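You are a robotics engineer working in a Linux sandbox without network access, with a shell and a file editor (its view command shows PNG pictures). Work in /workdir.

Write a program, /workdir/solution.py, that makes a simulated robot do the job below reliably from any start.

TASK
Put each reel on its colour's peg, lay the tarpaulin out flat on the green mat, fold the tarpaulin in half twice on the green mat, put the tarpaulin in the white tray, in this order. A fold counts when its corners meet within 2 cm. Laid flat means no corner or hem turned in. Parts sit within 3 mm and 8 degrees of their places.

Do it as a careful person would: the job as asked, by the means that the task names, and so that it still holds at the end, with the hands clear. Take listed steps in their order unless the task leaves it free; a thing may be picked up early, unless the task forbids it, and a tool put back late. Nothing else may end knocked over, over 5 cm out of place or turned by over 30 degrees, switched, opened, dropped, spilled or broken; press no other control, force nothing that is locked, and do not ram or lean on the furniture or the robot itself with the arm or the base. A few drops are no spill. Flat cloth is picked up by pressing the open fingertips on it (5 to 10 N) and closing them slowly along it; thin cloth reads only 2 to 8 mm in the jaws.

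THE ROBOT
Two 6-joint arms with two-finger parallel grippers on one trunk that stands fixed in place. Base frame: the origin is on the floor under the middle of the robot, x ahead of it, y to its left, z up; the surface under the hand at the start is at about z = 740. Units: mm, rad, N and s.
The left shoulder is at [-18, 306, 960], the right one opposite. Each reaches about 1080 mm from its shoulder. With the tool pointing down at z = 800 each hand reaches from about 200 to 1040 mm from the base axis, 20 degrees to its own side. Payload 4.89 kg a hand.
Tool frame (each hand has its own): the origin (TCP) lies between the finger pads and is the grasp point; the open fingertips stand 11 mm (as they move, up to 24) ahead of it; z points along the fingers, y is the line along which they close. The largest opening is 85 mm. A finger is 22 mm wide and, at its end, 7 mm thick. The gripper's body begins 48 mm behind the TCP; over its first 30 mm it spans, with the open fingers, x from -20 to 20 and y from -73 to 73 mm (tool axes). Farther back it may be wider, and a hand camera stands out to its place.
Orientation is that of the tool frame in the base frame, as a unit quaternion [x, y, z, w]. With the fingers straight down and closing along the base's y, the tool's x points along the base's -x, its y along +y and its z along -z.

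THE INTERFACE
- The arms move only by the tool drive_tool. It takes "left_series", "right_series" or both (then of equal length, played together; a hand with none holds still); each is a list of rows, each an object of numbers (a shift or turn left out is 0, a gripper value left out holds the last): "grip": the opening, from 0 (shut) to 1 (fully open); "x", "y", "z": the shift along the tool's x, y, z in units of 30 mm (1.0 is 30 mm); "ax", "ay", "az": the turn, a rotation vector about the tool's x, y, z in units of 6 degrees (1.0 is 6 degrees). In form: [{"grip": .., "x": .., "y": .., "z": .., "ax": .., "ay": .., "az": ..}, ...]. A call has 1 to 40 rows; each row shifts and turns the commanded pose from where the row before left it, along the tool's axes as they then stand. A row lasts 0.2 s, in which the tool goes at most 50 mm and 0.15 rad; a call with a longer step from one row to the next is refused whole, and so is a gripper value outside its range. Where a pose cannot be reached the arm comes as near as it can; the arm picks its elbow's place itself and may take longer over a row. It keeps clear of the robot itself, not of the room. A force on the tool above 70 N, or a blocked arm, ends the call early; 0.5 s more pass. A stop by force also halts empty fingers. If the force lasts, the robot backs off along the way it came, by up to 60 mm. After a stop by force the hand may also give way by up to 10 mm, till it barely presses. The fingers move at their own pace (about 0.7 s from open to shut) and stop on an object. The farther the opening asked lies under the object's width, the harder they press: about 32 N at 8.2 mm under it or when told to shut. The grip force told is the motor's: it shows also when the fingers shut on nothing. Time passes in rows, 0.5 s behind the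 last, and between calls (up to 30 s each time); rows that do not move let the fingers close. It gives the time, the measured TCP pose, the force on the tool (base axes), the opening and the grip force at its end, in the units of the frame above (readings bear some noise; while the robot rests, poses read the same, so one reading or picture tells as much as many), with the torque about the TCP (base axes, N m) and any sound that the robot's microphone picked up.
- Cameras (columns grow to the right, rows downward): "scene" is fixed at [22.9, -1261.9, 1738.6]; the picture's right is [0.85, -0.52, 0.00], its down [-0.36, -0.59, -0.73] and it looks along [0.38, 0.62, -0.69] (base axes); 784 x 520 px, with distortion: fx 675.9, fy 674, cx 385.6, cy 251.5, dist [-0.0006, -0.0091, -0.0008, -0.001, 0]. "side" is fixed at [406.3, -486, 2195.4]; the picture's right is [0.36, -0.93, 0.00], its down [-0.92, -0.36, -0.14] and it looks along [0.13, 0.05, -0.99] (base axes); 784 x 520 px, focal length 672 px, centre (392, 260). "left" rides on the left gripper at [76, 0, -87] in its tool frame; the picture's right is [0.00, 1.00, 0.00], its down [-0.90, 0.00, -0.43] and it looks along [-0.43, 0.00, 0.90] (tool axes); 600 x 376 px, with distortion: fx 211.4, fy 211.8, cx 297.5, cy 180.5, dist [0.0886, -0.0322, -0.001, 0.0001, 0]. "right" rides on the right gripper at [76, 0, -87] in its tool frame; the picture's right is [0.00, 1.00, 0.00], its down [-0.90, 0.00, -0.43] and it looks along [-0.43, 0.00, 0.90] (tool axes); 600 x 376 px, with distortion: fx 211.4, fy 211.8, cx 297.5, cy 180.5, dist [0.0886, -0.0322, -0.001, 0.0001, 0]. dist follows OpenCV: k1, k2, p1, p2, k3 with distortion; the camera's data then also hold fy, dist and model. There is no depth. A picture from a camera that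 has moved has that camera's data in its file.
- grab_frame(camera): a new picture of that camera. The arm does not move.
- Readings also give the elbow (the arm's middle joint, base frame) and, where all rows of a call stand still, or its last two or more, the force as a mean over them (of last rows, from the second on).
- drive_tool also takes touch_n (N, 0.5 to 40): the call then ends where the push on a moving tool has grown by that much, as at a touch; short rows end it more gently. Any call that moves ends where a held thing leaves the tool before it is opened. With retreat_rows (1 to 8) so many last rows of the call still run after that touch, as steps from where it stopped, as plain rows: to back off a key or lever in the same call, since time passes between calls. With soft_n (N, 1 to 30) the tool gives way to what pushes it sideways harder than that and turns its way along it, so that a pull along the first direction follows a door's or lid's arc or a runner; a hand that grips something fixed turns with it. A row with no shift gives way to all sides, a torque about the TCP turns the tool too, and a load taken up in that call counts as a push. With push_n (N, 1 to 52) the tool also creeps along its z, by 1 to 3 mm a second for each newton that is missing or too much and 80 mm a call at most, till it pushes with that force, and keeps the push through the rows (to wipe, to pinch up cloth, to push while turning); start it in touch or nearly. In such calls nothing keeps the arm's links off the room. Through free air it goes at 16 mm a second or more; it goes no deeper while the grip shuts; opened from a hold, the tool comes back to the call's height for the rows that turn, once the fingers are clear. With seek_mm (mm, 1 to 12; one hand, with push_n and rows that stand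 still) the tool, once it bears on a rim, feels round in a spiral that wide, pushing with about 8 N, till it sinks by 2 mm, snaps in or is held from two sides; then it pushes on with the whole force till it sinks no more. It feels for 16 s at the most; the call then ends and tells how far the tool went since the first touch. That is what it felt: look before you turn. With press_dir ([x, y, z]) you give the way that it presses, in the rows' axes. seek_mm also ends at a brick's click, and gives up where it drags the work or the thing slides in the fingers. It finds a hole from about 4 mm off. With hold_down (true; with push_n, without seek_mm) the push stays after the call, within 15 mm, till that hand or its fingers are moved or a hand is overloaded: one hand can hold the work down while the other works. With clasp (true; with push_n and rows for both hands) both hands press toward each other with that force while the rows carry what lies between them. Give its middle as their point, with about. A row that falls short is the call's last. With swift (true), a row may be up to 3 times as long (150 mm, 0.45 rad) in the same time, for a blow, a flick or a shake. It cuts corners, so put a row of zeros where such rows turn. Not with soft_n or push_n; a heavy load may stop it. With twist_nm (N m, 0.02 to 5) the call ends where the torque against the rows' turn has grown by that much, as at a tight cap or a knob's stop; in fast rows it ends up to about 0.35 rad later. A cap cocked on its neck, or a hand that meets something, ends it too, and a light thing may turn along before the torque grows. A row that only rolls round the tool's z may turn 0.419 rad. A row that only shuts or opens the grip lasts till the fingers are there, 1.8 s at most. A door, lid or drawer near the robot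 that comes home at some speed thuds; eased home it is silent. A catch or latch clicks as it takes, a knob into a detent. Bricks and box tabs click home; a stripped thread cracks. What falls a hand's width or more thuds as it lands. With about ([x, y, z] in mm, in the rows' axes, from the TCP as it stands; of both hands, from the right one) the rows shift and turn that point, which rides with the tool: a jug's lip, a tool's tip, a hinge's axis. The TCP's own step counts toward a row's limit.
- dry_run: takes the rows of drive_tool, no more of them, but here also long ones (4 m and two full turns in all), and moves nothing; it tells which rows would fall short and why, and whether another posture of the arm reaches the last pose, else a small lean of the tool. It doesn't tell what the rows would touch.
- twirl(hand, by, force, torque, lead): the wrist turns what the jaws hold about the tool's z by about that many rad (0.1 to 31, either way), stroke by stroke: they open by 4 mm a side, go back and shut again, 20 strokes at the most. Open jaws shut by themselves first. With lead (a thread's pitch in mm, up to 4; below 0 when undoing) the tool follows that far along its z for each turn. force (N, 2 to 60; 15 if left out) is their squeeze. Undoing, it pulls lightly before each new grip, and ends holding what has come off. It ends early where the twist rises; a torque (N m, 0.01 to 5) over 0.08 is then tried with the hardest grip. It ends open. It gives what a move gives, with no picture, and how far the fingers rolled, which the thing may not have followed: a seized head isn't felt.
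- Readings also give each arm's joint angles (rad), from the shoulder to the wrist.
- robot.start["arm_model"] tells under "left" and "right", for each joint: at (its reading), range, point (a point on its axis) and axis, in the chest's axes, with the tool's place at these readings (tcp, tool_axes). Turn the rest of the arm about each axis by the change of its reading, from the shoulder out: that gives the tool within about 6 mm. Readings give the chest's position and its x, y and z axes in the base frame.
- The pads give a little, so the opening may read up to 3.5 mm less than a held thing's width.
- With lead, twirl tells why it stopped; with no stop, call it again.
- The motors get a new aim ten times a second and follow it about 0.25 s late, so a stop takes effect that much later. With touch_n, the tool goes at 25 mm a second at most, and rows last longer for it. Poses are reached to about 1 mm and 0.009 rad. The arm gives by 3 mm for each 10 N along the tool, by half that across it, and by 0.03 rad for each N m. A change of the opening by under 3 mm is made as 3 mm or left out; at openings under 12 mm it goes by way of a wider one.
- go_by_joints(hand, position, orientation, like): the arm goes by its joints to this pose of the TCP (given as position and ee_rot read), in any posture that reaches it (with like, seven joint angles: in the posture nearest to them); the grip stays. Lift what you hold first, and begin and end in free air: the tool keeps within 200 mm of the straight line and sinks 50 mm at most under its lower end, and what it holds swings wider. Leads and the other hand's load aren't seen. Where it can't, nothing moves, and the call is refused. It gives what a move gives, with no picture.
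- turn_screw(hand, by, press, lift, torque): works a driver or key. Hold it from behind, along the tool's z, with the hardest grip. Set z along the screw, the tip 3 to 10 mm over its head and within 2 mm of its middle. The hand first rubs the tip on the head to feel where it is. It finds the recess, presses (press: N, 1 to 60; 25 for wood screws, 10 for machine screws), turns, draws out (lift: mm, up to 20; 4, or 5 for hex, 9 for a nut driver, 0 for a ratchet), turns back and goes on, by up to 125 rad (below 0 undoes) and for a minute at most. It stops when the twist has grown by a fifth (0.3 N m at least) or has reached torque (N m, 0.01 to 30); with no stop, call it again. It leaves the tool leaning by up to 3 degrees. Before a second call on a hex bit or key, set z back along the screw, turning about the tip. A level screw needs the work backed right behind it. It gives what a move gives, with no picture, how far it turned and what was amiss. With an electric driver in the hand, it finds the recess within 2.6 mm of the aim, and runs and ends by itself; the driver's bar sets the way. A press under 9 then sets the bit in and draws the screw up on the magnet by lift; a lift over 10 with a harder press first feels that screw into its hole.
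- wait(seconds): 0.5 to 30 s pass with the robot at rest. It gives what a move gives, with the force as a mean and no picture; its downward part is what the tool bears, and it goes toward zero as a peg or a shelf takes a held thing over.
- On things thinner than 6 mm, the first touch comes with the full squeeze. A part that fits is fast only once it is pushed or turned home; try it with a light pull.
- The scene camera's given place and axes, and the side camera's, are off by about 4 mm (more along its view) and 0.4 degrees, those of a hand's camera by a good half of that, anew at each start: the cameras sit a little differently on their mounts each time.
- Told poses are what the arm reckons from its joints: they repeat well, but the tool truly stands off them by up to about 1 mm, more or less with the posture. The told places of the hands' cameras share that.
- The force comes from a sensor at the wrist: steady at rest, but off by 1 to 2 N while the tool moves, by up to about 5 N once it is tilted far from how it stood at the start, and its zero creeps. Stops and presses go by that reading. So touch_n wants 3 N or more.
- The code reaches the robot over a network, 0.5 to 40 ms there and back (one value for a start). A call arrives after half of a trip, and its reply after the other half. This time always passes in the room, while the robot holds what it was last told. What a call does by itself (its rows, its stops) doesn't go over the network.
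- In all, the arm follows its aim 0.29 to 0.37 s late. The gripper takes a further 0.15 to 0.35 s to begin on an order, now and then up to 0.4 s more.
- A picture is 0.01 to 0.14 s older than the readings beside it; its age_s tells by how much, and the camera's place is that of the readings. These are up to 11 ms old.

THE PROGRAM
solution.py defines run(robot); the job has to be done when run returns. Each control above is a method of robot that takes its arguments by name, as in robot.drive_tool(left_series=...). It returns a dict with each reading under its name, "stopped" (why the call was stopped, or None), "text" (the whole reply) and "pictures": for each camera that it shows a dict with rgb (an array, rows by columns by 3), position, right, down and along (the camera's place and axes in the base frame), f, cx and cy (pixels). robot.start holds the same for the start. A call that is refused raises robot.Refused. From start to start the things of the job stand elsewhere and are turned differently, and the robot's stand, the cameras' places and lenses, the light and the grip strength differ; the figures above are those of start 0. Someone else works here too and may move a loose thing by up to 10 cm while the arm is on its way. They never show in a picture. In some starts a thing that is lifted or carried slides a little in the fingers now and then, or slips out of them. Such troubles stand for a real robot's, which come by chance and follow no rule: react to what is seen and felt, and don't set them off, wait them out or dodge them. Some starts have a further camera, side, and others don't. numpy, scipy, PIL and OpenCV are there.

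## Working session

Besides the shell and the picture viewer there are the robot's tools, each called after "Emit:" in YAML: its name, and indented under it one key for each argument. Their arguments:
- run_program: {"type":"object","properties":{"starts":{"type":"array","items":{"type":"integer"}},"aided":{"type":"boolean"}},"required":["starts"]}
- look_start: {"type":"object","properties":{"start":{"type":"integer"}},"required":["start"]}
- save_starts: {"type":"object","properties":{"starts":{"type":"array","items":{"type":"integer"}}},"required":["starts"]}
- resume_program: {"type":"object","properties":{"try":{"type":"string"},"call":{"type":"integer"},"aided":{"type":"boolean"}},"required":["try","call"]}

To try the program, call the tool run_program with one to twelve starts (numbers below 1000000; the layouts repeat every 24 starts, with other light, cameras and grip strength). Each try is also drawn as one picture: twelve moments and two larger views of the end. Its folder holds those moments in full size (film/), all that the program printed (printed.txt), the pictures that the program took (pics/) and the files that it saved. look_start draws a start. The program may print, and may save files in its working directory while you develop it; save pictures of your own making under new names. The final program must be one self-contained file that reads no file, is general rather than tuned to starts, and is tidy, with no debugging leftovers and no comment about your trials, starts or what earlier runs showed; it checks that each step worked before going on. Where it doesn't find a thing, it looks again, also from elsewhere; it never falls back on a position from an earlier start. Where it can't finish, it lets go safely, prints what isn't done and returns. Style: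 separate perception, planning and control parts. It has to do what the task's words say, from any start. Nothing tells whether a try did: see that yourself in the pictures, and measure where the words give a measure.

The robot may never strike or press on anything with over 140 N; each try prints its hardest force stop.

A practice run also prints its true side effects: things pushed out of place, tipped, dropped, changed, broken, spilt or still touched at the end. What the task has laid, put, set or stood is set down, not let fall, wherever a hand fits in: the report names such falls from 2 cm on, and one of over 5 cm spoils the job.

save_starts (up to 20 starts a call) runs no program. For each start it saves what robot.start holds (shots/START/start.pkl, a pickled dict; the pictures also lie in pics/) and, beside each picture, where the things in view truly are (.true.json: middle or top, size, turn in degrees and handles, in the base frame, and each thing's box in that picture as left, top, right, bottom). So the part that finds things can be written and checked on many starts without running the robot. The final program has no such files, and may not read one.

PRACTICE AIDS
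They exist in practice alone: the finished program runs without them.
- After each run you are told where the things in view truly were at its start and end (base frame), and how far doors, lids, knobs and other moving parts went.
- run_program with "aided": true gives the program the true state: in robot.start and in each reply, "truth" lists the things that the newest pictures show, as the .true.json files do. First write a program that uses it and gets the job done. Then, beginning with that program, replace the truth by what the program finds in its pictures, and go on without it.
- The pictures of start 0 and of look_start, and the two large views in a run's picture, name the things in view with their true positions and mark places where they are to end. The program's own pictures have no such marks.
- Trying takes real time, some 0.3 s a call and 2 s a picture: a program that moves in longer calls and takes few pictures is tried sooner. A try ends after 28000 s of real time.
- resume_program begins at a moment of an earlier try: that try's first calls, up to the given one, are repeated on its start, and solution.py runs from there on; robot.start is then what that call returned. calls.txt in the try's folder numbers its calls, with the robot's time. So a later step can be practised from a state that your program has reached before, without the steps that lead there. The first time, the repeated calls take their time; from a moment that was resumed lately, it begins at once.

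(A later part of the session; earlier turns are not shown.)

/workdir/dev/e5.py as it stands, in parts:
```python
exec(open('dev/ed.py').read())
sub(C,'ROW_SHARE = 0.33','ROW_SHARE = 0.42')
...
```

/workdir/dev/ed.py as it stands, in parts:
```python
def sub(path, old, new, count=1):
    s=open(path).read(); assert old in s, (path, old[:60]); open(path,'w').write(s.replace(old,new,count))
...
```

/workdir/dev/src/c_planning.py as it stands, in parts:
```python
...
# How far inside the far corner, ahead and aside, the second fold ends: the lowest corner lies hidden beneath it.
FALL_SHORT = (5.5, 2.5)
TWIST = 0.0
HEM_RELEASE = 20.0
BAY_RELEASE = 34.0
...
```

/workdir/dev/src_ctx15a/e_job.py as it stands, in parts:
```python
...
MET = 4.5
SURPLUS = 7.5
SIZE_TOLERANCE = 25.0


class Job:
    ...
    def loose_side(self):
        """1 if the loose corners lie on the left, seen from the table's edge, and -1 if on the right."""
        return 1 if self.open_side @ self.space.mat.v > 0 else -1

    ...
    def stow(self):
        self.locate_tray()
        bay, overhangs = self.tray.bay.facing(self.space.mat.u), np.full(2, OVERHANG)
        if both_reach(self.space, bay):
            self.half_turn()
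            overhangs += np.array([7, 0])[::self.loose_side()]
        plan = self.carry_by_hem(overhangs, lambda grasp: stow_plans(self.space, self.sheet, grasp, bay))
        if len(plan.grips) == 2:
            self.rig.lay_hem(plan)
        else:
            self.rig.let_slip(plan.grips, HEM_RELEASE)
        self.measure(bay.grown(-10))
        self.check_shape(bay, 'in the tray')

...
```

View /workdir/dev/o.jpg

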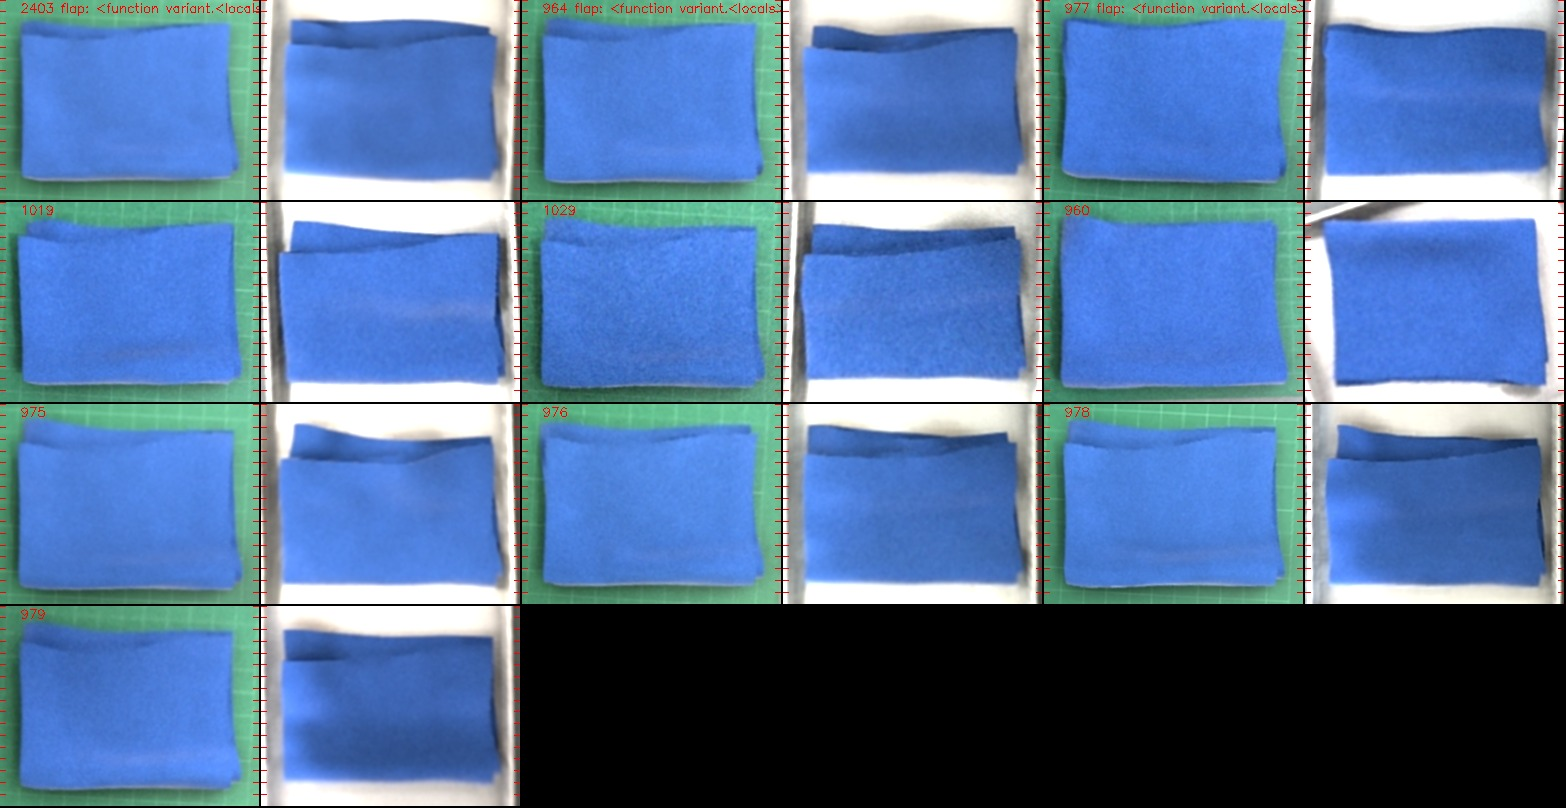

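```bash
cd /workdir && python3 - <<'E'
exec(open('dev/ed.py').read())
sub(E,"overhangs += np.array([7, 0])[::self.loose_side()]","overhangs += np.array(STOW_MORE)[::self.loose_side()]")
sub(E,"SURPLUS = 7.5\n","SURPLUS = 7.5\nSTOW_MORE = (7, 0)\n")
sub(C,"TWIST = 0.0\n","TWIST = 0.045\n")
sub(C,"FALL_SHORT = (5.5, 2.5)","FALL_SHORT = (5.5, -3.5)")
E
sed -n 18,30p dev/src/c_planning.py
cat > dev/v_twist.py <<'E'
import os as _os
def variant(k):
    return {'STOW_MORE': ((7, 6), (7, 0), (10, 10))[int(_os.getcwd().split('start')[1]) % 3]}
E
dev/build.sh dev/v_twist.py
```

```text
OVERHANG = 25.0
HEM_INSET = 20.0
SCOOP_LEAN = 0.7
SCOOP_DEPTH = 40.0
SCOOP_GAP = 5.0
HEM_LEAN = 0.2
HEM_HEIGHT = 12.0
# How far inside the far corner, ahead and aside, the second fold ends: the lowest corner lies hidden beneath it.
FALL_SHORT = (5.5, -3.5)
TWIST = 0.045
HEM_RELEASE = 20.0
BAY_RELEASE = 34.0
HITCH = 130.0
2062 solution.py
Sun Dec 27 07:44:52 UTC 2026
```

Emit:
run_program:
  starts: [960,962,963,965,966,971,972,974,975,976,977,979]
  aided: true

```text
start 960: the program ran to its end; ended at 364 s after 198 calls; force stops 0; side effects: none; picture: runs/067_start960/film.png
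truly, at the start (base frame, mm): red strap reel middle [610.0, -623.0, 755.0], turned -151.0 degrees; yellow strap reel middle [541.0, -532.0, 755.0], turned -167.0 degrees; green strap reel middle [606.0, -323.0, 755.0], turned -153.0 degrees; black strap reel middle [485.0, -445.0, 755.0], turned 73.0 degrees; tarpaulin middle [882.0, -227.0, 741.0], its own corners [[1109.0, -261.0, 745.0], [856.0, -9.0, 743.0], [664.0, -189.0, 745.0], [917.0, -445.0, 741.0]], 100% lying open; green mat top [636.0, -438.0, 742.0], turned -135.0 degrees; white tray top [430.0, -706.0, 745.0], turned -135.0 degrees; white tray middle [403.0, -679.0, 758.0], turned -135.0 degrees; spare servo middle [232.0, -733.0, 750.0], turned -127.0 degrees; bearing packet middle [308.0, -810.0, 749.0], turned -141.0 degrees
truly, at the end (base frame, mm): red strap reel middle [367.0, -539.0, 758.0], turned -151.0 degrees; yellow strap reel middle [332.0, -573.0, 758.0], turned -167.0 degrees; green strap reel middle [297.0, -608.0, 758.0], turned -152.0 degrees; black strap reel middle [263.0, -643.0, 758.0], turned 72.0 degrees; tarpaulin middle [434.0, -714.0, 749.0], its own corners [[532.0, -762.0, 746.0], [515.0, -759.0, 746.0], [531.0, -763.0, 753.0], [529.0, -767.0, 749.0]], 28% lying open; green mat top [636.0, -438.0, 742.0], turned -135.0 degrees; white tray top [430.0, -706.0, 745.0], turned -135.0 degrees; white tray middle [403.0, -679.0, 758.0], turned -135.0 degrees; bearing packet middle [308.0, -810.0, 749.0], turned -141.0 degrees; spare servo middle [232.0, -733.0, 750.0], turned -127.0 degrees; spares box left side middle [231.0, -849.0, 741.0], turned to -0.0 degrees (shut 90.0, open 0.0); spares box left front ear middle [168.0, -786.0, 741.0], turned to -0.0 degrees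 (shut 90.0, open 0.0); spares box left back ear middle [293.0, -912.0, 741.0], turned to 0.0 degrees (shut 90.0, open 0.0); spares box left lid wing middle [350.0, -982.0, 741.0], turned to 0.0 degrees (shut 90.0, open 0.0)
truly, parts that move: spares box left front ear turns from 90 (shut) to 0 (open) degrees: -0 at the start, -0 to -0 on the way, -0 at the end; spares box left side turns from 90 (shut) to 0 (open) degrees: -0 at the start, -0 to -0 on the way, -0 at the end; spares box left back ear turns from 90 (shut) to 0 (open) degrees: 0 at the start, 0 to 0 on the way, 0 at the end; spares box inner wall turns from 90 (shut) to 0 (open) degrees: -0 at the start, -0 to -0 on the way, -0 at the end; spares box wall top turns from 90 (shut) to 0 (open) degrees: -0 at the start, -0 to -0 on the way, -0 at the end; spares box front wall turns from 90 (shut) to 0 (open) degrees: -0 at the start, -0 to -0 on the way, -0 at the end; spares box left lid wing turns from 90 (shut) to 0 (open) degrees: 0 at the start, 0 to 0 on the way, 0 at the end; spares box back wall turns from 90 (shut) to 0 (open) degrees: -0 at the start, -0 to -0 on the way, -0 at the end
Done.

start 962: the program ran to its end; ended at 308 s after 166 calls; force stops 0; side effects: none; picture: runs/067_start962/film.png
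truly, at the start (base frame, mm): red strap reel middle [742.0, 225.0, 755.0], turned -7.0 degrees; yellow strap reel middle [786.0, 170.0, 755.0], turned -126.0 degrees; green strap reel middle [670.0, 137.0, 755.0], turned -120.0 degrees; black strap reel middle [819.0, 83.0, 755.0], turned 10.0 degrees; tarpaulin middle [671.0, 569.0, 741.0], its own corners [[862.0, 699.0, 742.0], [511.0, 699.0, 743.0], [483.0, 449.0, 741.0], [843.0, 431.0, 743.0]], 100% lying open; green mat top [710.0, 240.0, 742.0], turned -90.0 degrees; white tray top [753.0, -95.0, 745.0], turned -90.0 degrees; white tray middle [715.0, -95.0, 758.0], turned -90.0 degrees; spare servo middle [632.0, -255.0, 750.0], turned -82.0 degrees; bearing packet middle [740.0, -255.0, 749.0], turned -96.0 degrees; spares box left front ear middle [625.0, -337.0, 741.0], turned to -0.0 degrees (shut 90.0, open 0.0); spares box left side middle [714.0, -337.0, 741.0], turned to -0.0 degrees (shut 90.0, open 0.0); spares box left back ear middle [802.0, -337.0, 741.0], turned to 0.0 degrees (shut 90.0, open 0.0); spares box left lid wing middle [892.0, -347.0, 741.0], turned to 0.0 degrees (shut 90.0, open 0.0)
truly, at the end (base frame, mm): red strap reel middle [590.0, -21.0, 758.0], turned -7.0 degrees; yellow strap reel middle [590.0, -71.0, 758.0], turned -126.0 degrees; green strap reel middle [589.0, -119.0, 758.0], turned -121.0 degrees; black strap reel middle [590.0, -169.0, 758.0], turned 10.0 degrees; tarpaulin middle [745.0, -92.0, 753.0], its own corners [[692.0, -5.0, 773.0], [692.0, -13.0, 769.0], [684.0, -14.0, 765.0], [703.0, -27.0, 746.0]], 25% lying open; green mat top [710.0, 240.0, 742.0], turned -90.0 degrees; white tray top [753.0, -95.0, 745.0], turned -90.0 degrees; spare servo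 middle [632.0, -255.0, 750.0], turned -82.0 degrees; spares box left front ear middle [625.0, -337.0, 741.0], turned to -0.0 degrees (shut 90.0, open 0.0); spares box inner wall middle [566.0, -450.0, 741.0], turned to -0.0 degrees (shut 90.0, open 0.0); spares box wall top middle [595.0, -450.0, 741.0], turned to -0.0 degrees (shut 90.0, open 0.0); spares box front wall middle [625.0, -450.0, 741.0], turned to -0.0 degrees (shut 90.0, open 0.0); spares box left side middle [714.0, -337.0, 741.0], turned to -0.0 degrees (shut 90.0, open 0.0); bearing packet middle [740.0, -255.0, 749.0], turned -96.0 degrees; white tray middle [715.0, -95.0, 758.0], turned -90.0 degrees
truly, parts that move: spares box left front ear turns from 90 (shut) to 0 (open) degrees: -0 at the start, -0 to -0 on the way, -0 at the end; spares box left side turns from 90 (shut) to 0 (open) degrees: -0 at the start, -0 to -0 on the way, -0 at the end; spares box left back ear turns from 90 (shut) to 0 (open) degrees: 0 at the start, 0 to 0 on the way, 0 at the end; spares box left lid wing turns from 90 (shut) to 0 (open) degrees: 0 at the start, 0 to 0 on the way, 0 at the end; spares box inner wall turns from 90 (shut) to 0 (open) degrees: -0 at the start, -0 to -0 on the way, -0 at the end; spares box wall top turns from 90 (shut) to 0 (open) degrees: -0 at the start, -0 to -0 on the way, -0 at the end; spares box front wall turns from 90 (shut) to 0 (open) degrees: -0 at the start, -0 to -0 on the way, -0 at the end; spares box back wall turns from 90 (shut) to 0 (open) degrees: -0 at the start, -0 to -0 on the way, -0 at the end
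Done.

start 963: the program ran to its end; ended at 321 s after 174 calls; force stops 0; side effects: none; picture: runs/067_start963/film.png
truly, at the start (base frame, mm): red strap reel middle [677.0, 112.0, 755.0], turned 63.0 degrees; yellow strap reel middle [624.0, 169.0, 755.0], turned -133.0 degrees; green strap reel middle [589.0, 241.0, 755.0], turned 76.0 degrees; black strap reel middle [775.0, 118.0, 755.0], turned 178.0 degrees; tarpaulin middle [674.0, 570.0, 742.0], its own corners [[857.0, 699.0, 756.0], [510.0, 698.0, 743.0], [493.0, 439.0, 742.0], [854.0, 442.0, 744.0]], 100% lying open; green mat top [710.0, 240.0, 742.0], turned -90.0 degrees; white tray top [753.0, -95.0, 745.0], turned -90.0 degrees; white tray middle [715.0, -95.0, 758.0], turned -90.0 degrees; spare servo middle [633.0, -254.0, 750.0], turned -82.0 degrees; bearing packet middle [740.0, -255.0, 749.0], turned -96.0 degrees
truly, at the end (base frame, mm): red strap reel middle [590.0, -23.0, 758.0], turned 63.0 degrees; yellow strap reel middle [590.0, -71.0, 758.0], turned -133.0 degrees; green strap reel middle [590.0, -120.0, 758.0], turned 76.0 degrees; black strap reel middle [590.0, -169.0, 758.0], turned 178.0 degrees; tarpaulin middle [752.0, -91.0, 751.0], its own corners [[693.0, -1.0, 752.0], [692.0, -8.0, 751.0], [691.0, -5.0, 749.0], [692.0, -9.0, 746.0]], 26% lying open; green mat top [710.0, 240.0, 742.0], turned -90.0 degrees; white tray top [753.0, -95.0, 745.0], turned -90.0 degrees; spare servo middle [633.0, -254.0, 750.0], turned -82.0 degrees; spares box left front ear middle [625.0, -337.0, 741.0], turned to -0.0 degrees (shut 90.0, open 0.0); spares box inner wall middle [566.0, -450.0, 741.0], turned to -0.0 degrees (shut 90.0, open 0.0);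 spares box wall top middle [595.0, -450.0, 741.0], turned to -0.0 degrees (shut 90.0, open 0.0); spares box front wall middle [625.0, -450.0, 741.0], turned to -0.0 degrees (shut 90.0, open 0.0); spares box left side middle [714.0, -337.0, 741.0], turned to -0.0 degrees (shut 90.0, open 0.0); bearing packet middle [740.0, -255.0, 749.0], turned -96.0 degrees; white tray middle [715.0, -95.0, 758.0], turned -90.0 degrees
truly, parts that move: spares box left front ear turns from 90 (shut) to 0 (open) degrees: -0 at the start, -0 to -0 on the way, -0 at the end; spares box inner wall turns from 90 (shut) to 0 (open) degrees: -0 at the start, -0 to -0 on the way, -0 at the end; spares box left side turns from 90 (shut) to 0 (open) degrees: -0 at the start, -0 to -0 on the way, -0 at the end; spares box wall top turns from 90 (shut) to 0 (open) degrees: -0 at the start, -0 to -0 on the way, -0 at the end; spares box front wall turns from 90 (shut) to 0 (open) degrees: -0 at the start, -0 to -0 on the way, -0 at the end; spares box left back ear turns from 90 (shut) to 0 (open) degrees: 0 at the start, 0 to 0 on the way, 0 at the end; spares box left lid wing turns from 90 (shut) to 0 (open) degrees: 0 at the start, 0 to 0 on the way, 0 at the end; spares box back wall turns from 90 (shut) to 0 (open) degrees: -0 at the start, -0 to -0 on the way, -0 at the end
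Done.

start 965: the program ran to its end; ended at 317 s after 167 calls; force stops 0; side effects: none; picture: runs/067_start965/film.png
truly, at the start (base frame, mm): red strap reel middle [605.0, 229.0, 755.0], turned 138.0 degrees; yellow strap reel middle [571.0, 157.0, 755.0], turned -148.0 degrees; green strap reel middle [695.0, 210.0, 755.0], turned -138.0 degrees; black strap reel middle [743.0, 138.0, 755.0], turned 52.0 degrees; tarpaulin middle [664.0, 613.0, 741.0], its own corners [[843.0, 749.0, 758.0], [490.0, 748.0, 739.0], [485.0, 478.0, 744.0], [846.0, 488.0, 742.0]], 100% lying open; green mat top [660.0, 290.0, 742.0], turned -90.0 degrees; white tray top [703.0, -45.0, 745.0], turned -90.0 degrees; white tray middle [665.0, -45.0, 758.0], turned -90.0 degrees; spare servo middle [582.0, -205.0, 750.0], turned -82.0 degrees; bearing packet middle [690.0, -205.0, 749.0], turned -96.0 degrees; spares box left front ear middle [575.0, -287.0, 741.0], turned to -0.0 degrees (shut 90.0, open 0.0); spares box left side middle [664.0, -287.0, 741.0], turned to -0.0 degrees (shut 90.0, open 0.0); spares box left back ear middle [752.0, -287.0, 741.0], turned to 0.0 degrees (shut 90.0, open 0.0); spares box left lid wing middle [842.0, -297.0, 741.0], turned to 0.0 degrees (shut 90.0, open 0.0); spares box front wall middle [575.0, -400.0, 741.0], turned to -0.0 degrees (shut 90.0, open 0.0); spares box wall top middle [545.0, -400.0, 741.0], turned to -0.0 degrees (shut 90.0, open 0.0)
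truly, at the end (base frame, mm): red strap reel middle [541.0, 28.0, 758.0], turned 137.0 degrees; yellow strap reel middle [541.0, -21.0, 758.0], turned -148.0 degrees; green strap reel middle [540.0, -69.0, 758.0], turned -138.0 degrees; black strap reel middle [540.0, -119.0, 758.0], turned 51.0 degrees; tarpaulin middle [692.0, -47.0, 753.0], its own corners [[634.0, 42.0, 755.0], [633.0, 35.0, 755.0], [634.0, 31.0, 746.0], [643.0, 31.0, 746.0]], 25% lying open; green mat top [660.0, 290.0, 742.0], turned -90.0 degrees; white tray top [703.0, -45.0, 745.0], turned -90.0 degrees; spares box left front ear middle [575.0, -287.0, 741.0], turned to -0.0 degrees (shut 90.0, open 0.0); spare servo middle [582.0, -205.0, 750.0], turned -82.0 degrees; spares box inner wall middle [516.0, -400.0, 741.0], turned to -0.0 degrees (shut 90.0, open 0.0); spares box wall top middle [545.0, -400.0, 741.0], turned to -0.0 degrees (shut 90.0, open 0.0); spares box front wall middle [575.0, -400.0, 741.0], turned to -0.0 degrees (shut 90.0, open 0.0); spares box left side middle [664.0, -287.0, 741.0], turned to -0.0 degrees (shut 90.0, open 0.0); bearing packet middle [690.0, -205.0, 749.0], turned -96.0 degrees; spares box middle [664.0, -400.0, 741.0], turned -90.0 degrees; spares box right front ear middle [575.0, -513.0, 741.0], turned to -0.0 degrees (shut 90.0, open 0.0)
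truly, parts that move: spares box left front ear turns from 90 (shut) to 0 (open) degrees: -0 at the start, -0 to -0 on the way, -0 at the end; spares box left side turns from 90 (shut) to 0 (open) degrees: -0 at the start, -0 to -0 on the way, -0 at the end; spares box left back ear turns from 90 (shut) to 0 (open) degrees: 0 at the start, 0 to 0 on the way, 0 at the end; spares box left lid wing turns from 90 (shut) to 0 (open) degrees: 0 at the start, 0 to 0 on the way, 0 at the end; spares box front wall turns from 90 (shut) to 0 (open) degrees: -0 at the start, -0 to -0 on the way, -0 at the end; spares box wall top turns from 90 (shut) to 0 (open) degrees: -0 at the start, -0 to -0 on the way, -0 at the end; spares box inner wall turns from 90 (shut) to 0 (open) degrees: -0 at the start, -0 to -0 on the way, -0 at the end; spares box right front ear turns from 90 (shut) to 0 (open) degrees: -0 at the start, -0 to -0 on the way, -0 at the end
Done.

start 966: the program ran to its end; ended at 306 s after 165 calls; force stops 0; side effects: none; picture: runs/067_start966/film.png
truly, at the start (base frame, mm): red strap reel middle [785.0, 91.0, 755.0], turned -55.0 degrees; yellow strap reel middle [732.0, 235.0, 755.0], turned -132.0 degrees; green strap reel middle [707.0, 154.0, 755.0], turned -127.0 degrees; black strap reel middle [874.0, 143.0, 755.0], turned -52.0 degrees; tarpaulin middle [765.0, 554.0, 741.0], its own corners [[952.0, 693.0, 736.0], [592.0, 693.0, 737.0], [583.0, 423.0, 744.0], [944.0, 424.0, 743.0]], 100% lying open; green mat top [760.0, 240.0, 742.0], turned -90.0 degrees; white tray top [803.0, -95.0, 745.0], turned -90.0 degrees; white tray middle [765.0, -95.0, 758.0], turned -90.0 degrees; spare servo middle [682.0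, -255.0, 750.0], turned -82.0 degrees
truly, at the end (base frame, mm): red strap reel middle [640.0, -22.0, 758.0], turned -54.0 degrees; yellow strap reel middle [640.0, -70.0, 758.0], turned -132.0 degrees; green strap reel middle [639.0, -120.0, 758.0], turned -136.0 degrees; black strap reel middle [640.0, -169.0, 758.0], turned -52.0 degrees; tarpaulin middle [798.0, -91.0, 753.0], its own corners [[744.0, 0.0, 750.0], [743.0, -8.0, 749.0], [738.0, -6.0, 747.0], [749.0, -11.0, 746.0]], 25% lying open; green mat top [760.0, 240.0, 742.0], turned -90.0 degrees; white tray top [803.0, -95.0, 745.0], turned -90.0 degrees; spare servo middle [682.0, -255.0, 750.0], turned -82.0 degrees; spares box left front ear middle [675.0, -337.0, 741.0], turned to -0.0 degrees (shut 90.0, open 0.0); spares box inner wall middle [616.0, -450.0, 741.0], turned to -0.0 degrees (shut 90.0, open 0.0); spares box wall top middle [645.0, -450.0, 741.0], turned to -0.0 degrees (shut 90.0, open 0.0); spares box front wall middle [675.0, -450.0, 741.0], turned to -0.0 degrees (shut 90.0, open 0.0); spares box left side middle [764.0, -337.0, 741.0], turned to -0.0 degrees (shut 90.0, open 0.0)
truly, parts that move: spares box left front ear turns from 90 (shut) to 0 (open) degrees: -0 at the start, -0 to -0 on the way, -0 at the end; spares box left side turns from 90 (shut) to 0 (open) degrees: -0 at the start, -0 to -0 on the way, -0 at the end; spares box inner wall turns from 90 (shut) to 0 (open) degrees: -0 at the start, -0 to -0 on the way, -0 at the end; spares box wall top turns from 90 (shut) to 0 (open) degrees: -0 at the start, -0 to -0 on the way, -0 at the end; spares box front wall turns from 90 (shut) to 0 (open) degrees: -0 at the start, -0 to -0 on the way, -0 at the end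; spares box left back ear turns from 90 (shut) to 0 (open) degrees: 0 at the start, 0 to 0 on the way, 0 at the end; spares box left lid wing turns from 90 (shut) to 0 (open) degrees: 0 at the start, 0 to 0 on the way, 0 at the end; spares box back wall turns from 90 (shut) to 0 (open) degrees: -0 at the start, -0 to -0 on the way, -0 at the end
Done.

start 971: the program ran to its end; ended at 312 s after 167 calls; force stops 0; side effects: none; picture: runs/067_start971/film.png
truly, at the start (base frame, mm): red strap reel middle [861.0, 227.0, 755.0], turned 114.0 degrees; yellow strap reel middle [831.0, 55.0, 755.0], turned -160.0 degrees; green strap reel middle [770.0, 235.0, 755.0], turned -39.0 degrees; black strap reel middle [821.0, 147.0, 755.0], turned 113.0 degrees; tarpaulin middle [860.0, 553.0, 741.0], its own corners [[1050.0, 689.0, 740.0], [690.0, 696.0, 736.0], [675.0, 426.0, 744.0], [1036.0, 419.0, 741.0]], 100% lying open; green mat top [810.0, 240.0, 742.0], turned -90.0 degrees; white tray top [853.0, -95.0, 745.0], turned -90.0 degrees; spare servo middle [732.0, -255.0, 750.0], turned -82.0 degrees; white tray middle [815.0, -95.0, 758.0], turned -90.0 degrees; spares box left front ear middle [725.0, -337.0, 741.0], turned to -0.0 degrees (shut 90.0, open 0.0); bearing packet middle [840.0, -255.0, 749.0], turned -96.0 degrees; spares box left side middle [814.0, -337.0, 741.0], turned to -0.0 degrees (shut 90.0, open 0.0)
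truly, at the end (base frame, mm): red strap reel middle [692.0, -22.0, 758.0], turned 114.0 degrees; yellow strap reel middle [691.0, -71.0, 758.0], turned -161.0 degrees; green strap reel middle [692.0, -120.0, 758.0], turned -40.0 degrees; black strap reel middle [692.0, -169.0, 758.0], turned 112.0 degrees; tarpaulin middle [859.0, -93.0, 749.0], its own corners [[797.0, 0.0, 750.0], [797.0, -8.0, 749.0], [792.0, -9.0, 748.0], [802.0, -11.0, 746.0]], 26% lying open; green mat top [810.0, 240.0, 742.0], turned -90.0 degrees; white tray top [854.0, -95.0, 745.0], turned -90.0 degrees; spare servo middle [732.0, -255.0, 750.0], turned -82.0 degrees; spares box inner wall middle [666.0, -450.0, 741.0], turned to -0.0 degrees (shut 90.0, open 0.0); spares box left front ear middle [725.0, -337.0, 741.0], turned to -0.0 degrees (shut 90.0, open 0.0); spares box wall top middle [695.0, -450.0, 741.0], turned to -0.0 degrees (shut 90.0, open 0.0); spares box front wall middle [725.0, -450.0, 741.0], turned to -0.0 degrees (shut 90.0, open 0.0)
truly, parts that move: spares box left front ear turns from 90 (shut) to 0 (open) degrees: -0 at the start, -0 to -0 on the way, -0 at the end; spares box left side turns from 90 (shut) to 0 (open) degrees: -0 at the start, -0 to -0 on the way, -0 at the end; spares box inner wall turns from 90 (shut) to 0 (open) degrees: -0 at the start, -0 to -0 on the way, -0 at the end; spares box wall top turns from 90 (shut) to 0 (open) degrees: -0 at the start, -0 to -0 on the way, -0 at the end; spares box front wall turns from 90 (shut) to 0 (open) degrees: -0 at the start, -0 to -0 on the way, -0 at the end; spares box left back ear turns from 90 (shut) to 0 (open) degrees: 0 at the start, 0 to 0 on the way, 0 at the end; spares box left lid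 wing turns from 90 (shut) to 0 (open) degrees: 0 at the start, 0 to 0 on the way, 0 at the end; spares box back wall turns from 90 (shut) to 0 (open) degrees: -0 at the start, -0 to -0 on the way, -0 at the end
Done.

start 972: the program ran to its end; ended at 314 s after 168 calls; force stops 0; side effects: none; picture: runs/067_start972/film.png
truly, at the start (base frame, mm): red strap reel middle [735.0, 169.0, 755.0], turned 51.0 degrees; yellow strap reel middle [609.0, 237.0, 755.0], turned 33.0 degrees; green strap reel middle [682.0, 66.0, 755.0], turned -76.0 degrees; black strap reel middle [787.0, 250.0, 755.0], turned -178.0 degrees; tarpaulin middle [662.0, 552.0, 741.0], its own corners [[811.0, 699.0, 718.0], [475.0, 661.0, 724.0], [504.0, 394.0, 742.0], [860.0, 456.0, 742.0]], 100% lying open; green mat top [710.0, 240.0, 742.0], turned -90.0 degrees; white tray top [753.0, -95.0, 745.0], turned -90.0 degrees; white tray middle [715.0, -95.0, 758.0], turned -90.0 degrees; spare servo middle [632.0, -255.0, 750.0], turned -82.0 degrees; bearing packet middle [740.0, -255.0, 749.0], turned -96.0 degrees; spares box left front ear middle [625.0, -337.0, 741.0], turned to -0.0 degrees (shut 90.0, open 0.0)
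truly, at the end (base frame, mm): red strap reel middle [590.0, -21.0, 758.0], turned 56.0 degrees; yellow strap reel middle [590.0, -71.0, 758.0], turned 33.0 degrees; green strap reel middle [589.0, -120.0, 758.0], turned -76.0 degrees; black strap reel middle [589.0, -168.0, 758.0], turned -178.0 degrees; tarpaulin middle [757.0, -96.0, 749.0], its own corners [[686.0, -7.0, 747.0], [696.0, -11.0, 746.0], [695.0, -14.0, 754.0], [697.0, -13.0, 749.0]], 27% lying open; green mat top [710.0, 240.0, 742.0], turned -90.0 degrees; white tray top [753.0, -95.0, 745.0], turned -90.0 degrees; spare servo middle [632.0, -255.0, 750.0], turned -82.0 degrees; spares box left front ear middle [625.0, -337.0, 741.0], turned to -0.0 degrees (shut 90.0, open 0.0); spares box inner wall middle [566.0, -450.0, 741.0], turned to -0.0 degrees (shut 90.0, open 0.0); spares box wall top middle [595.0, -450.0, 741.0], turned to -0.0 degrees (shut 90.0, open 0.0); spares box front wall middle [625.0, -450.0, 741.0], turned to -0.0 degrees (shut 90.0, open 0.0); spares box left side middle [714.0, -337.0, 741.0], turned to -0.0 degrees (shut 90.0, open 0.0); bearing packet middle [740.0, -255.0, 749.0], turned -96.0 degrees; spares box middle [714.0, -450.0, 741.0], turned -90.0 degrees; spares box right front ear middle [625.0, -563.0, 741.0], turned to -0.0 degrees (shut 90.0, open 0.0)
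truly, parts that move: spares box left front ear turns from 90 (shut) to 0 (open) degrees: -0 at the start, -0 to -0 on the way, -0 at the end; spares box inner wall turns from 90 (shut) to 0 (open) degrees: -0 at the start, -0 to -0 on the way, -0 at the end; spares box left side turns from 90 (shut) to 0 (open) degrees: -0 at the start, -0 to -0 on the way, -0 at the end; spares box wall top turns from 90 (shut) to 0 (open) degrees: -0 at the start, -0 to -0 on the way, -0 at the end; spares box front wall turns from 90 (shut) to 0 (open) degrees: -0 at the start, -0 to -0 on the way, -0 at the end; spares box left back ear turns from 90 (shut) to 0 (open) degrees: 0 at the start, 0 to 0 on the way, 0 at the end; spares box left lid wing turns from 90 (shut) to 0 (open) degrees: 0 at the start, 0 to 0 on the way, 0 at the end; spares box right front ear turns from 90 (shut) to 0 (open) degrees: -0 at the start, -0 to -0 on the way, -0 at the end
The red reel: it is no longer where it was seen.
Done.

start 974: the program ran to its end; ended at 374 s after 196 calls; force stops 0; side effects: none; picture: runs/067_start974/film.png
truly, at the start (base frame, mm): red strap reel middle [715.0, -22.0, 755.0], turned -157.0 degrees; yellow strap reel middle [448.0, 1.0, 755.0], turned 14.0 degrees; green strap reel middle [564.0, 137.0, 755.0], turned -129.0 degrees; black strap reel middle [570.0, 60.0, 755.0], turned -123.0 degrees; tarpaulin middle [517.0, 470.0, 741.0], its own corners [[692.0, 598.0, 719.0], [354.0, 599.0, 764.0], [335.0, 341.0, 741.0], [695.0, 341.0, 744.0]], 100% lying open; green mat top [560.0, 140.0, 742.0], turned -90.0 degrees; white tray top [603.0, -195.0, 745.0], turned -90.0 degrees; white tray middle [565.0, -195.0, 758.0],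 turned -90.0 degrees; bearing packet middle [590.0, -355.0, 749.0], turned -96.0 degrees; spare servo middle [482.0, -355.0, 750.0], turned -82.0 degrees; spares box left back ear middle [652.0, -437.0, 741.0], turned to 0.0 degrees (shut 90.0, open 0.0); spares box left side middle [564.0, -437.0, 741.0], turned to -0.0 degrees (shut 90.0, open 0.0); spares box left lid wing middle [742.0, -447.0, 741.0], turned to 0.0 degrees (shut 90.0, open 0.0)
truly, at the end (base frame, mm): red strap reel middle [439.0, -123.0, 758.0], turned -157.0 degrees; yellow strap reel middle [439.0, -172.0, 758.0], turned 15.0 degrees; green strap reel middle [439.0, -221.0, 758.0], turned 136.0 degrees; black strap reel middle [439.0, -270.0, 758.0], turned -123.0 degrees; tarpaulin middle [590.0, -197.0, 750.0], its own corners [[530.0, -108.0, 754.0], [529.0, -114.0, 753.0], [518.0, -119.0, 746.0], [523.0, -120.0, 746.0]], 27% lying open; green mat top [560.0, 140.0, 742.0], turned -90.0 degrees; white tray top [603.0, -195.0, 745.0], turned -90.0 degrees; spares box left front ear middle [475.0, -437.0, 741.0], turned to -0.0 degrees (shut 90.0, open 0.0); spare servo middle [482.0, -355.0, 750.0], turned -82.0 degrees; spares box front wall middle [475.0, -550.0, 741.0], turned to -0.0 degrees (shut 90.0, open 0.0); spares box wall top middle [445.0, -550.0, 741.0], turned to -0.0 degrees (shut 90.0, open 0.0); spares box left side middle [564.0, -437.0, 741.0], turned to -0.0 degrees (shut 90.0, open 0.0); spares box inner wall middle [416.0, -550.0, 741.0], turned to -0.0 degrees (shut 90.0, open 0.0); spares box middle [564.0, -550.0, 741.0], turned -90.0 degrees; bearing packet middle [590.0, -355.0, 749.0], turned -96.0 degrees; spares box left back ear middle [652.0, -437.0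, 741.0], turned to 0.0 degrees (shut 90.0, open 0.0)
truly, parts that move: spares box left back ear turns from 90 (shut) to 0 (open) degrees: 0 at the start, 0 to 0 on the way, 0 at the end; spares box left side turns from 90 (shut) to 0 (open) degrees: -0 at the start, -0 to -0 on the way, -0 at the end; spares box left lid wing turns from 90 (shut) to 0 (open) degrees: 0 at the start, 0 to 0 on the way, 0 at the end; spares box left front ear turns from 90 (shut) to 0 (open) degrees: -0 at the start, -0 to -0 on the way, -0 at the end; spares box inner wall turns from 90 (shut) to 0 (open) degrees: -0 at the start, -0 to -0 on the way, -0 at the end; spares box wall top turns from 90 (shut) to 0 (open) degrees: -0 at the start, -0 to -0 on the way, -0 at the end; spares box front wall turns from 90 (shut) to 0 (open) degrees: -0 at the start, -0 to -0 on the way, -0 at the end; spares box right front ear turns from 90 (shut) to 0 (open) degrees: -0 at the start, -0 to -0 on the way, -0 at the end
The green reel: stopped in row 12 (left hand): the held thing left the tool; the commanded pose is now the measured one.
Done.

start 975: the program ran to its end; ended at 307 s after 164 calls; force stops 0; side effects: none; picture: runs/067_start975/film.png
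truly, at the start (base frame, mm): red strap reel middle [836.0, 151.0, 755.0], turned -28.0 degrees; yellow strap reel middle [623.0, 167.0, 755.0], turned -74.0 degrees; green strap reel middle [830.0, 97.0, 755.0], turned 173.0 degrees; black strap reel middle [626.0, 89.0, 755.0], turned 114.0 degrees; tarpaulin middle [727.0, 562.0, 741.0], its own corners [[910.0, 693.0, 727.0], [557.0, 699.0, 739.0], [545.0, 437.0, 745.0], [905.0, 431.0, 741.0]], 100% lying open; green mat top [710.0, 240.0, 742.0], turned -90.0 degrees; white tray top [753.0, -95.0, 745.0], turned -90.0 degrees; white tray middle [715.0, -95.0, 758.0], turned -90.0 degrees; spare servo middle [632.0, -255.0, 750.0], turned -82.0 degrees; bearing packet middle [740.0, -255.0, 749.0], turned -96.0 degrees; spares box left front ear middle [625.0, -337.0, 741.0], turned to -0.0 degrees (shut 90.0, open 0.0); spares box left side middle [714.0, -337.0, 741.0], turned to -0.0 degrees (shut 90.0, open 0.0); spares box left back ear middle [802.0, -337.0, 741.0], turned to 0.0 degrees (shut 90.0, open 0.0); spares box inner wall middle [566.0, -450.0, 741.0], turned to -0.0 degrees (shut 90.0, open 0.0); spares box wall top middle [595.0, -450.0, 741.0], turned to -0.0 degrees (shut 90.0, open 0.0); spares box front wall middle [625.0, -450.0, 741.0], turned to -0.0 degrees (shut 90.0, open 0.0)
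truly, at the end (base frame, mm): red strap reel middle [589.0, -21.0, 758.0], turned -29.0 degrees; yellow strap reel middle [589.0, -70.0, 758.0], turned -75.0 degrees; green strap reel middle [590.0, -119.0, 758.0], turned 174.0 degrees; black strap reel middle [591.0, -169.0, 758.0], turned 113.0 degrees; tarpaulin middle [759.0, -92.0, 749.0], its own corners [[699.0, -3.0, 751.0], [699.0, -10.0, 750.0], [681.0, -12.0, 748.0], [695.0, -12.0, 746.0]], 28% lying open; green mat top [710.0, 240.0, 742.0], turned -90.0 degrees; white tray top [753.0, -95.0, 745.0], turned -90.0 degrees; spare servo middle [632.0, -255.0, 750.0], turned -82.0 degrees; spares box left front ear middle [625.0, -337.0, 741.0], turned to -0.0 degrees (shut 90.0, open 0.0); spares box inner wall middle [566.0, -450.0, 741.0], turned to -0.0 degrees (shut 90.0, open 0.0); spares box wall top middle [595.0, -450.0, 741.0], turned to -0.0 degrees (shut 90.0, open 0.0); spares box front wall middle [625.0, -450.0, 741.0], turned to -0.0 degrees (shut 90.0, open 0.0); spares box left side middle [714.0, -337.0, 741.0], turned to -0.0 degrees (shut 90.0, open 0.0); bearing packet middle [740.0, -255.0, 749.0], turned -96.0 degrees; white tray middle [715.0, -95.0, 758.0], turned -90.0 degrees
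truly, parts that move: spares box left front ear turns from 90 (shut) to 0 (open) degrees: -0 at the start, -0 to -0 on the way, -0 at the end; spares box left side turns from 90 (shut) to 0 (open) degrees: -0 at the start, -0 to -0 on the way, -0 at the end; spares box left back ear turns from 90 (shut) to 0 (open) degrees: 0 at the start, 0 to 0 on the way, 0 at the end; spares box inner wall turns from 90 (shut) to 0 (open) degrees: -0 at the start, -0 to -0 on the way, -0 at the end; spares box wall top turns from 90 (shut) to 0 (open) degrees: -0 at the start, -0 to -0 on the way, -0 at the end; spares box front wall turns from 90 (shut) to 0 (open) degrees: -0 at the start, -0 to -0 on the way, -0 at the end; spares box left lid wing turns from 90 (shut) to 0 (open) degrees: 0 at the start, 0 to 0 on the way, 0 at the end; spares box right front ear turns from 90 (shut) to 0 (open) degrees: -0 at the start, -0 to -0 on the way, -0 at the end
Done.

start 976: the program ran to its end; ended at 322 s after 168 calls; force stops 0; side effects: none; picture: runs/067_start976/film.png
truly, at the start (base frame, mm): red strap reel middle [829.0, 114.0, 755.0], turned 149.0 degrees; yellow strap reel middle [649.0, -10.0, 755.0], turned -109.0 degrees; green strap reel middle [747.0, -5.0, 755.0], turned 124.0 degrees; black strap reel middle [575.0, 95.0, 755.0], turned -16.0 degrees; tarpaulin middle [711.0, 473.0, 742.0], its own corners [[890.0, 599.0, 762.0], [541.0, 599.0, 761.0], [530.0, 343.0, 745.0], [891.0, 347.0, 743.0]], 99% lying open; green mat top [710.0, 140.0, 742.0], turned -90.0 degrees; white tray top [753.0, -195.0, 745.0], turned -90.0 degrees; white tray middle [715.0, -195.0, 758.0], turned -90.0 degrees; spare servo middle [632.0,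 -355.0, 750.0], turned -82.0 degrees; bearing packet middle [740.0, -355.0, 749.0], turned -96.0 degrees
truly, at the end (base frame, mm): red strap reel middle [589.0, -121.0, 758.0], turned 149.0 degrees; yellow strap reel middle [590.0, -170.0, 758.0], turned -109.0 degrees; green strap reel middle [589.0, -220.0, 758.0], turned 125.0 degrees; black strap reel middle [590.0, -269.0, 758.0], turned -16.0 degrees; tarpaulin middle [742.0, -197.0, 752.0], its own corners [[683.0, -105.0, 751.0], [683.0, -112.0, 749.0], [677.0, -116.0, 746.0], [687.0, -119.0, 746.0]], 26% lying open; green mat top [710.0, 140.0, 742.0], turned -90.0 degrees; white tray top [753.0, -195.0, 745.0], turned -90.0 degrees; spares box inner wall middle [566.0, -550.0, 741.0], turned to -0.0 degrees (shut 90.0, open 0.0); spares box left front ear middle [625.0, -437.0, 741.0], turned to -0.0 degrees (shut 90.0, open 0.0); spare servo middle [632.0, -355.0, 750.0], turned -82.0 degrees; spares box wall top middle [595.0, -550.0, 741.0], turned to -0.0 degrees (shut 90.0, open 0.0); spares box front wall middle [625.0, -550.0, 741.0], turned to -0.0 degrees (shut 90.0, open 0.0); spares box left side middle [714.0, -437.0, 741.0], turned to -0.0 degrees (shut 90.0, open 0.0); spares box middle [714.0, -550.0, 741.0], turned -90.0 degrees; spares box right front ear middle [625.0, -663.0, 741.0], turned to -0.0 degrees (shut 90.0, open 0.0); bearing packet middle [740.0, -355.0, 749.0], turned -96.0 degrees
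truly, parts that move: spares box left front ear turns from 90 (shut) to 0 (open) degrees: -0 at the start, -0 to -0 on the way, -0 at the end; spares box left side turns from 90 (shut) to 0 (open) degrees: -0 at the start, -0 to -0 on the way, -0 at the end; spares box inner wall turns from 90 (shut) to 0 (open) degrees: -0 at the start, -0 to -0 on the way, -0 at the end; spares box wall top turns from 90 (shut) to 0 (open) degrees: -0 at the start, -0 to -0 on the way, -0 at the end; spares box front wall turns from 90 (shut) to 0 (open) degrees: -0 at the start, -0 to -0 on the way, -0 at the end; spares box left back ear turns from 90 (shut) to 0 (open) degrees: 0 at the start, 0 to 0 on the way, 0 at the end; spares box left lid wing turns from 90 (shut) to 0 (open) degrees: 0 at the start, 0 to 0 on the way, 0 at the end; spares box right front ear turns from 90 (shut) to 0 (open) degrees: -0 at the start, -0 to -0 on the way, -0 at the end
Done.

start 977: the program ran to its end; ended at 335 s after 174 calls; force stops 0; side effects: none; picture: runs/067_start977/film.png
truly, at the start (base frame, mm): red strap reel middle [600.0, 162.0, 755.0], turned 170.0 degrees; yellow strap reel middle [698.0, 241.0, 755.0], turned 16.0 degrees; green strap reel middle [717.0, 327.0, 755.0], turned 137.0 degrees; black strap reel middle [621.0, 108.0, 755.0], turned 75.0 degrees; tarpaulin middle [681.0, 608.0, 741.0], its own corners [[861.0, 749.0, 755.0], [505.0, 743.0, 737.0], [503.0, 473.0, 744.0], [863.0, 484.0, 741.0]], 100% lying open; green mat top [660.0, 290.0, 742.0], turned -90.0 degrees; white tray top [703.0, -45.0, 745.0], turned -90.0 degrees; white tray middle [665.0, -45.0, 758.0], turned -90.0 degrees; spare servo middle [582.0, -205.0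, 750.0], turned -82.0 degrees; bearing packet middle [690.0, -205.0, 749.0], turned -96.0 degrees; spares box left front ear middle [575.0, -287.0, 741.0], turned to -0.0 degrees (shut 90.0, open 0.0); spares box left side middle [664.0, -287.0, 741.0], turned to -0.0 degrees (shut 90.0, open 0.0)
truly, at the end (base frame, mm): red strap reel middle [540.0, 28.0, 758.0], turned 169.0 degrees; yellow strap reel middle [540.0, -21.0, 758.0], turned 15.0 degrees; green strap reel middle [539.0, -69.0, 758.0], turned 136.0 degrees; black strap reel middle [540.0, -119.0, 758.0], turned 75.0 degrees; tarpaulin middle [709.0, -48.0, 749.0], its own corners [[639.0, 42.0, 750.0], [639.0, 36.0, 749.0], [635.0, 26.0, 747.0], [643.0, 24.0, 746.0]], 27% lying open; green mat top [660.0, 290.0, 742.0], turned -90.0 degrees; white tray top [703.0, -45.0, 745.0], turned -90.0 degrees; spares box inner wall middle [516.0, -400.0, 741.0], turned to -0.0 degrees (shut 90.0, open 0.0); spares box wall top middle [545.0, -400.0, 741.0], turned to -0.0 degrees (shut 90.0, open 0.0); spares box left front ear middle [575.0, -287.0, 741.0], turned to -0.0 degrees (shut 90.0, open 0.0); spares box front wall middle [575.0, -400.0, 741.0], turned to -0.0 degrees (shut 90.0, open 0.0); spare servo middle [582.0, -205.0, 750.0], turned -82.0 degrees; spares box left side middle [664.0, -287.0, 741.0], turned to -0.0 degrees (shut 90.0, open 0.0); spares box right front ear middle [575.0, -513.0, 741.0], turned to -0.0 degrees (shut 90.0, open 0.0); spares box middle [664.0, -400.0, 741.0], turned -90.0 degrees; bearing packet middle [690.0, -205.0, 749.0], turned -96.0 degrees
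truly, parts that move: spares box left front ear turns from 90 (shut) to 0 (open) degrees: -0 at the start, -0 to -0 on the way, -0 at the end; spares box left side turns from 90 (shut) to 0 (open) degrees: -0 at the start, -0 to -0 on the way, -0 at the end; spares box inner wall turns from 90 (shut) to 0 (open) degrees: -0 at the start, -0 to -0 on the way, -0 at the end; spares box wall top turns from 90 (shut) to 0 (open) degrees: -0 at the start, -0 to -0 on the way, -0 at the end; spares box front wall turns from 90 (shut) to 0 (open) degrees: -0 at the start, -0 to -0 on the way, -0 at the end; spares box left back ear turns from 90 (shut) to 0 (open) degrees: 0 at the start, 0 to 0 on the way, 0 at the end; spares box left lid wing turns from 90 (shut) to 0 (open) degrees: 0 at the start, 0 to 0 on the way, 0 at the end; spares box right side turns from 90 (shut) to 0 (open) degrees: -0 at the start, -0 to -0 on the way, -0 at the end
Done.

start 979: the program ran to its end; ended at 318 s after 168 calls; force stops 0; side effects: none; picture: runs/067_start979/film.png
truly, at the start (base frame, mm): red strap reel middle [573.0, 73.0, 755.0], turned 102.0 degrees; yellow strap reel middle [522.0, 12.0, 755.0], turned -11.0 degrees; green strap reel middle [492.0, 238.0, 755.0], turned -25.0 degrees; black strap reel middle [655.0, 44.0, 755.0], turned -24.0 degrees; tarpaulin middle [563.0, 463.0, 741.0], its own corners [[750.0, 596.0, 731.0], [396.0, 599.0, 744.0], [381.0, 337.0, 745.0], [739.0, 331.0, 743.0]], 100% lying open; green mat top [560.0, 140.0, 742.0], turned -90.0 degrees; white tray top [603.0, -195.0, 745.0], turned -90.0 degrees; white tray middle [565.0, -195.0, 758.0], turned -90.0 degrees; bearing packet middle [590.0, -355.0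, 749.0], turned -96.0 degrees; spare servo middle [482.0, -355.0, 750.0], turned -82.0 degrees; spares box left back ear middle [652.0, -437.0, 741.0], turned to 0.0 degrees (shut 90.0, open 0.0); spares box left side middle [564.0, -437.0, 741.0], turned to -0.0 degrees (shut 90.0, open 0.0); spares box left lid wing middle [742.0, -447.0, 741.0], turned to 0.0 degrees (shut 90.0, open 0.0); spares box left front ear middle [475.0, -437.0, 741.0], turned to -0.0 degrees (shut 90.0, open 0.0)
truly, at the end (base frame, mm): red strap reel middle [440.0, -122.0, 758.0], turned 103.0 degrees; yellow strap reel middle [440.0, -171.0, 758.0], turned -11.0 degrees; green strap reel middle [441.0, -220.0, 758.0], turned -25.0 degrees; black strap reel middle [440.0, -269.0, 758.0], turned -23.0 degrees; tarpaulin middle [597.0, -195.0, 753.0], its own corners [[539.0, -106.0, 750.0], [538.0, -115.0, 749.0], [536.0, -113.0, 748.0], [543.0, -119.0, 746.0]], 24% lying open; green mat top [560.0, 140.0, 742.0], turned -90.0 degrees; white tray top [603.0, -195.0, 745.0], turned -90.0 degrees; spares box left front ear middle [475.0, -437.0, 741.0], turned to -0.0 degrees (shut 90.0, open 0.0); spares box front wall middle [475.0, -550.0, 741.0], turned to -0.0 degrees (shut 90.0, open 0.0); spares box wall top middle [445.0, -550.0, 741.0], turned to -0.0 degrees (shut 90.0, open 0.0); spare servo middle [482.0, -355.0, 750.0], turned -82.0 degrees; spares box inner wall middle [416.0, -550.0, 741.0], turned to -0.0 degrees (shut 90.0, open 0.0); spares box left side middle [564.0, -437.0, 741.0], turned to -0.0 degrees (shut 90.0, open 0.0); spares box middle [564.0, -550.0, 741.0], turned -90.0 degrees; bearing packet middle [590.0, -355.0, 749.0], turned -96.0 degrees; spares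 box left back ear middle [652.0, -437.0, 741.0], turned to 0.0 degrees (shut 90.0, open 0.0)
truly, parts that move: spares box left back ear turns from 90 (shut) to 0 (open) degrees: 0 at the start, 0 to 0 on the way, 0 at the end; spares box left side turns from 90 (shut) to 0 (open) degrees: -0 at the start, -0 to -0 on the way, -0 at the end; spares box left lid wing turns from 90 (shut) to 0 (open) degrees: 0 at the start, 0 to 0 on the way, 0 at the end; spares box left front ear turns from 90 (shut) to 0 (open) degrees: -0 at the start, -0 to -0 on the way, -0 at the end; spares box inner wall turns from 90 (shut) to 0 (open) degrees: -0 at the start, -0 to -0 on the way, -0 at the end; spares box wall top turns from 90 (shut) to 0 (open) degrees: -0 at the start, -0 to -0 on the way, -0 at the end; spares box front wall turns from 90 (shut) to 0 (open) degrees: -0 at the start, -0 to -0 on the way, -0 at the end; spares box right front ear turns from 90 (shut) to 0 (open) degrees: -0 at the start, -0 to -0 on the way, -0 at the end
Done.
```

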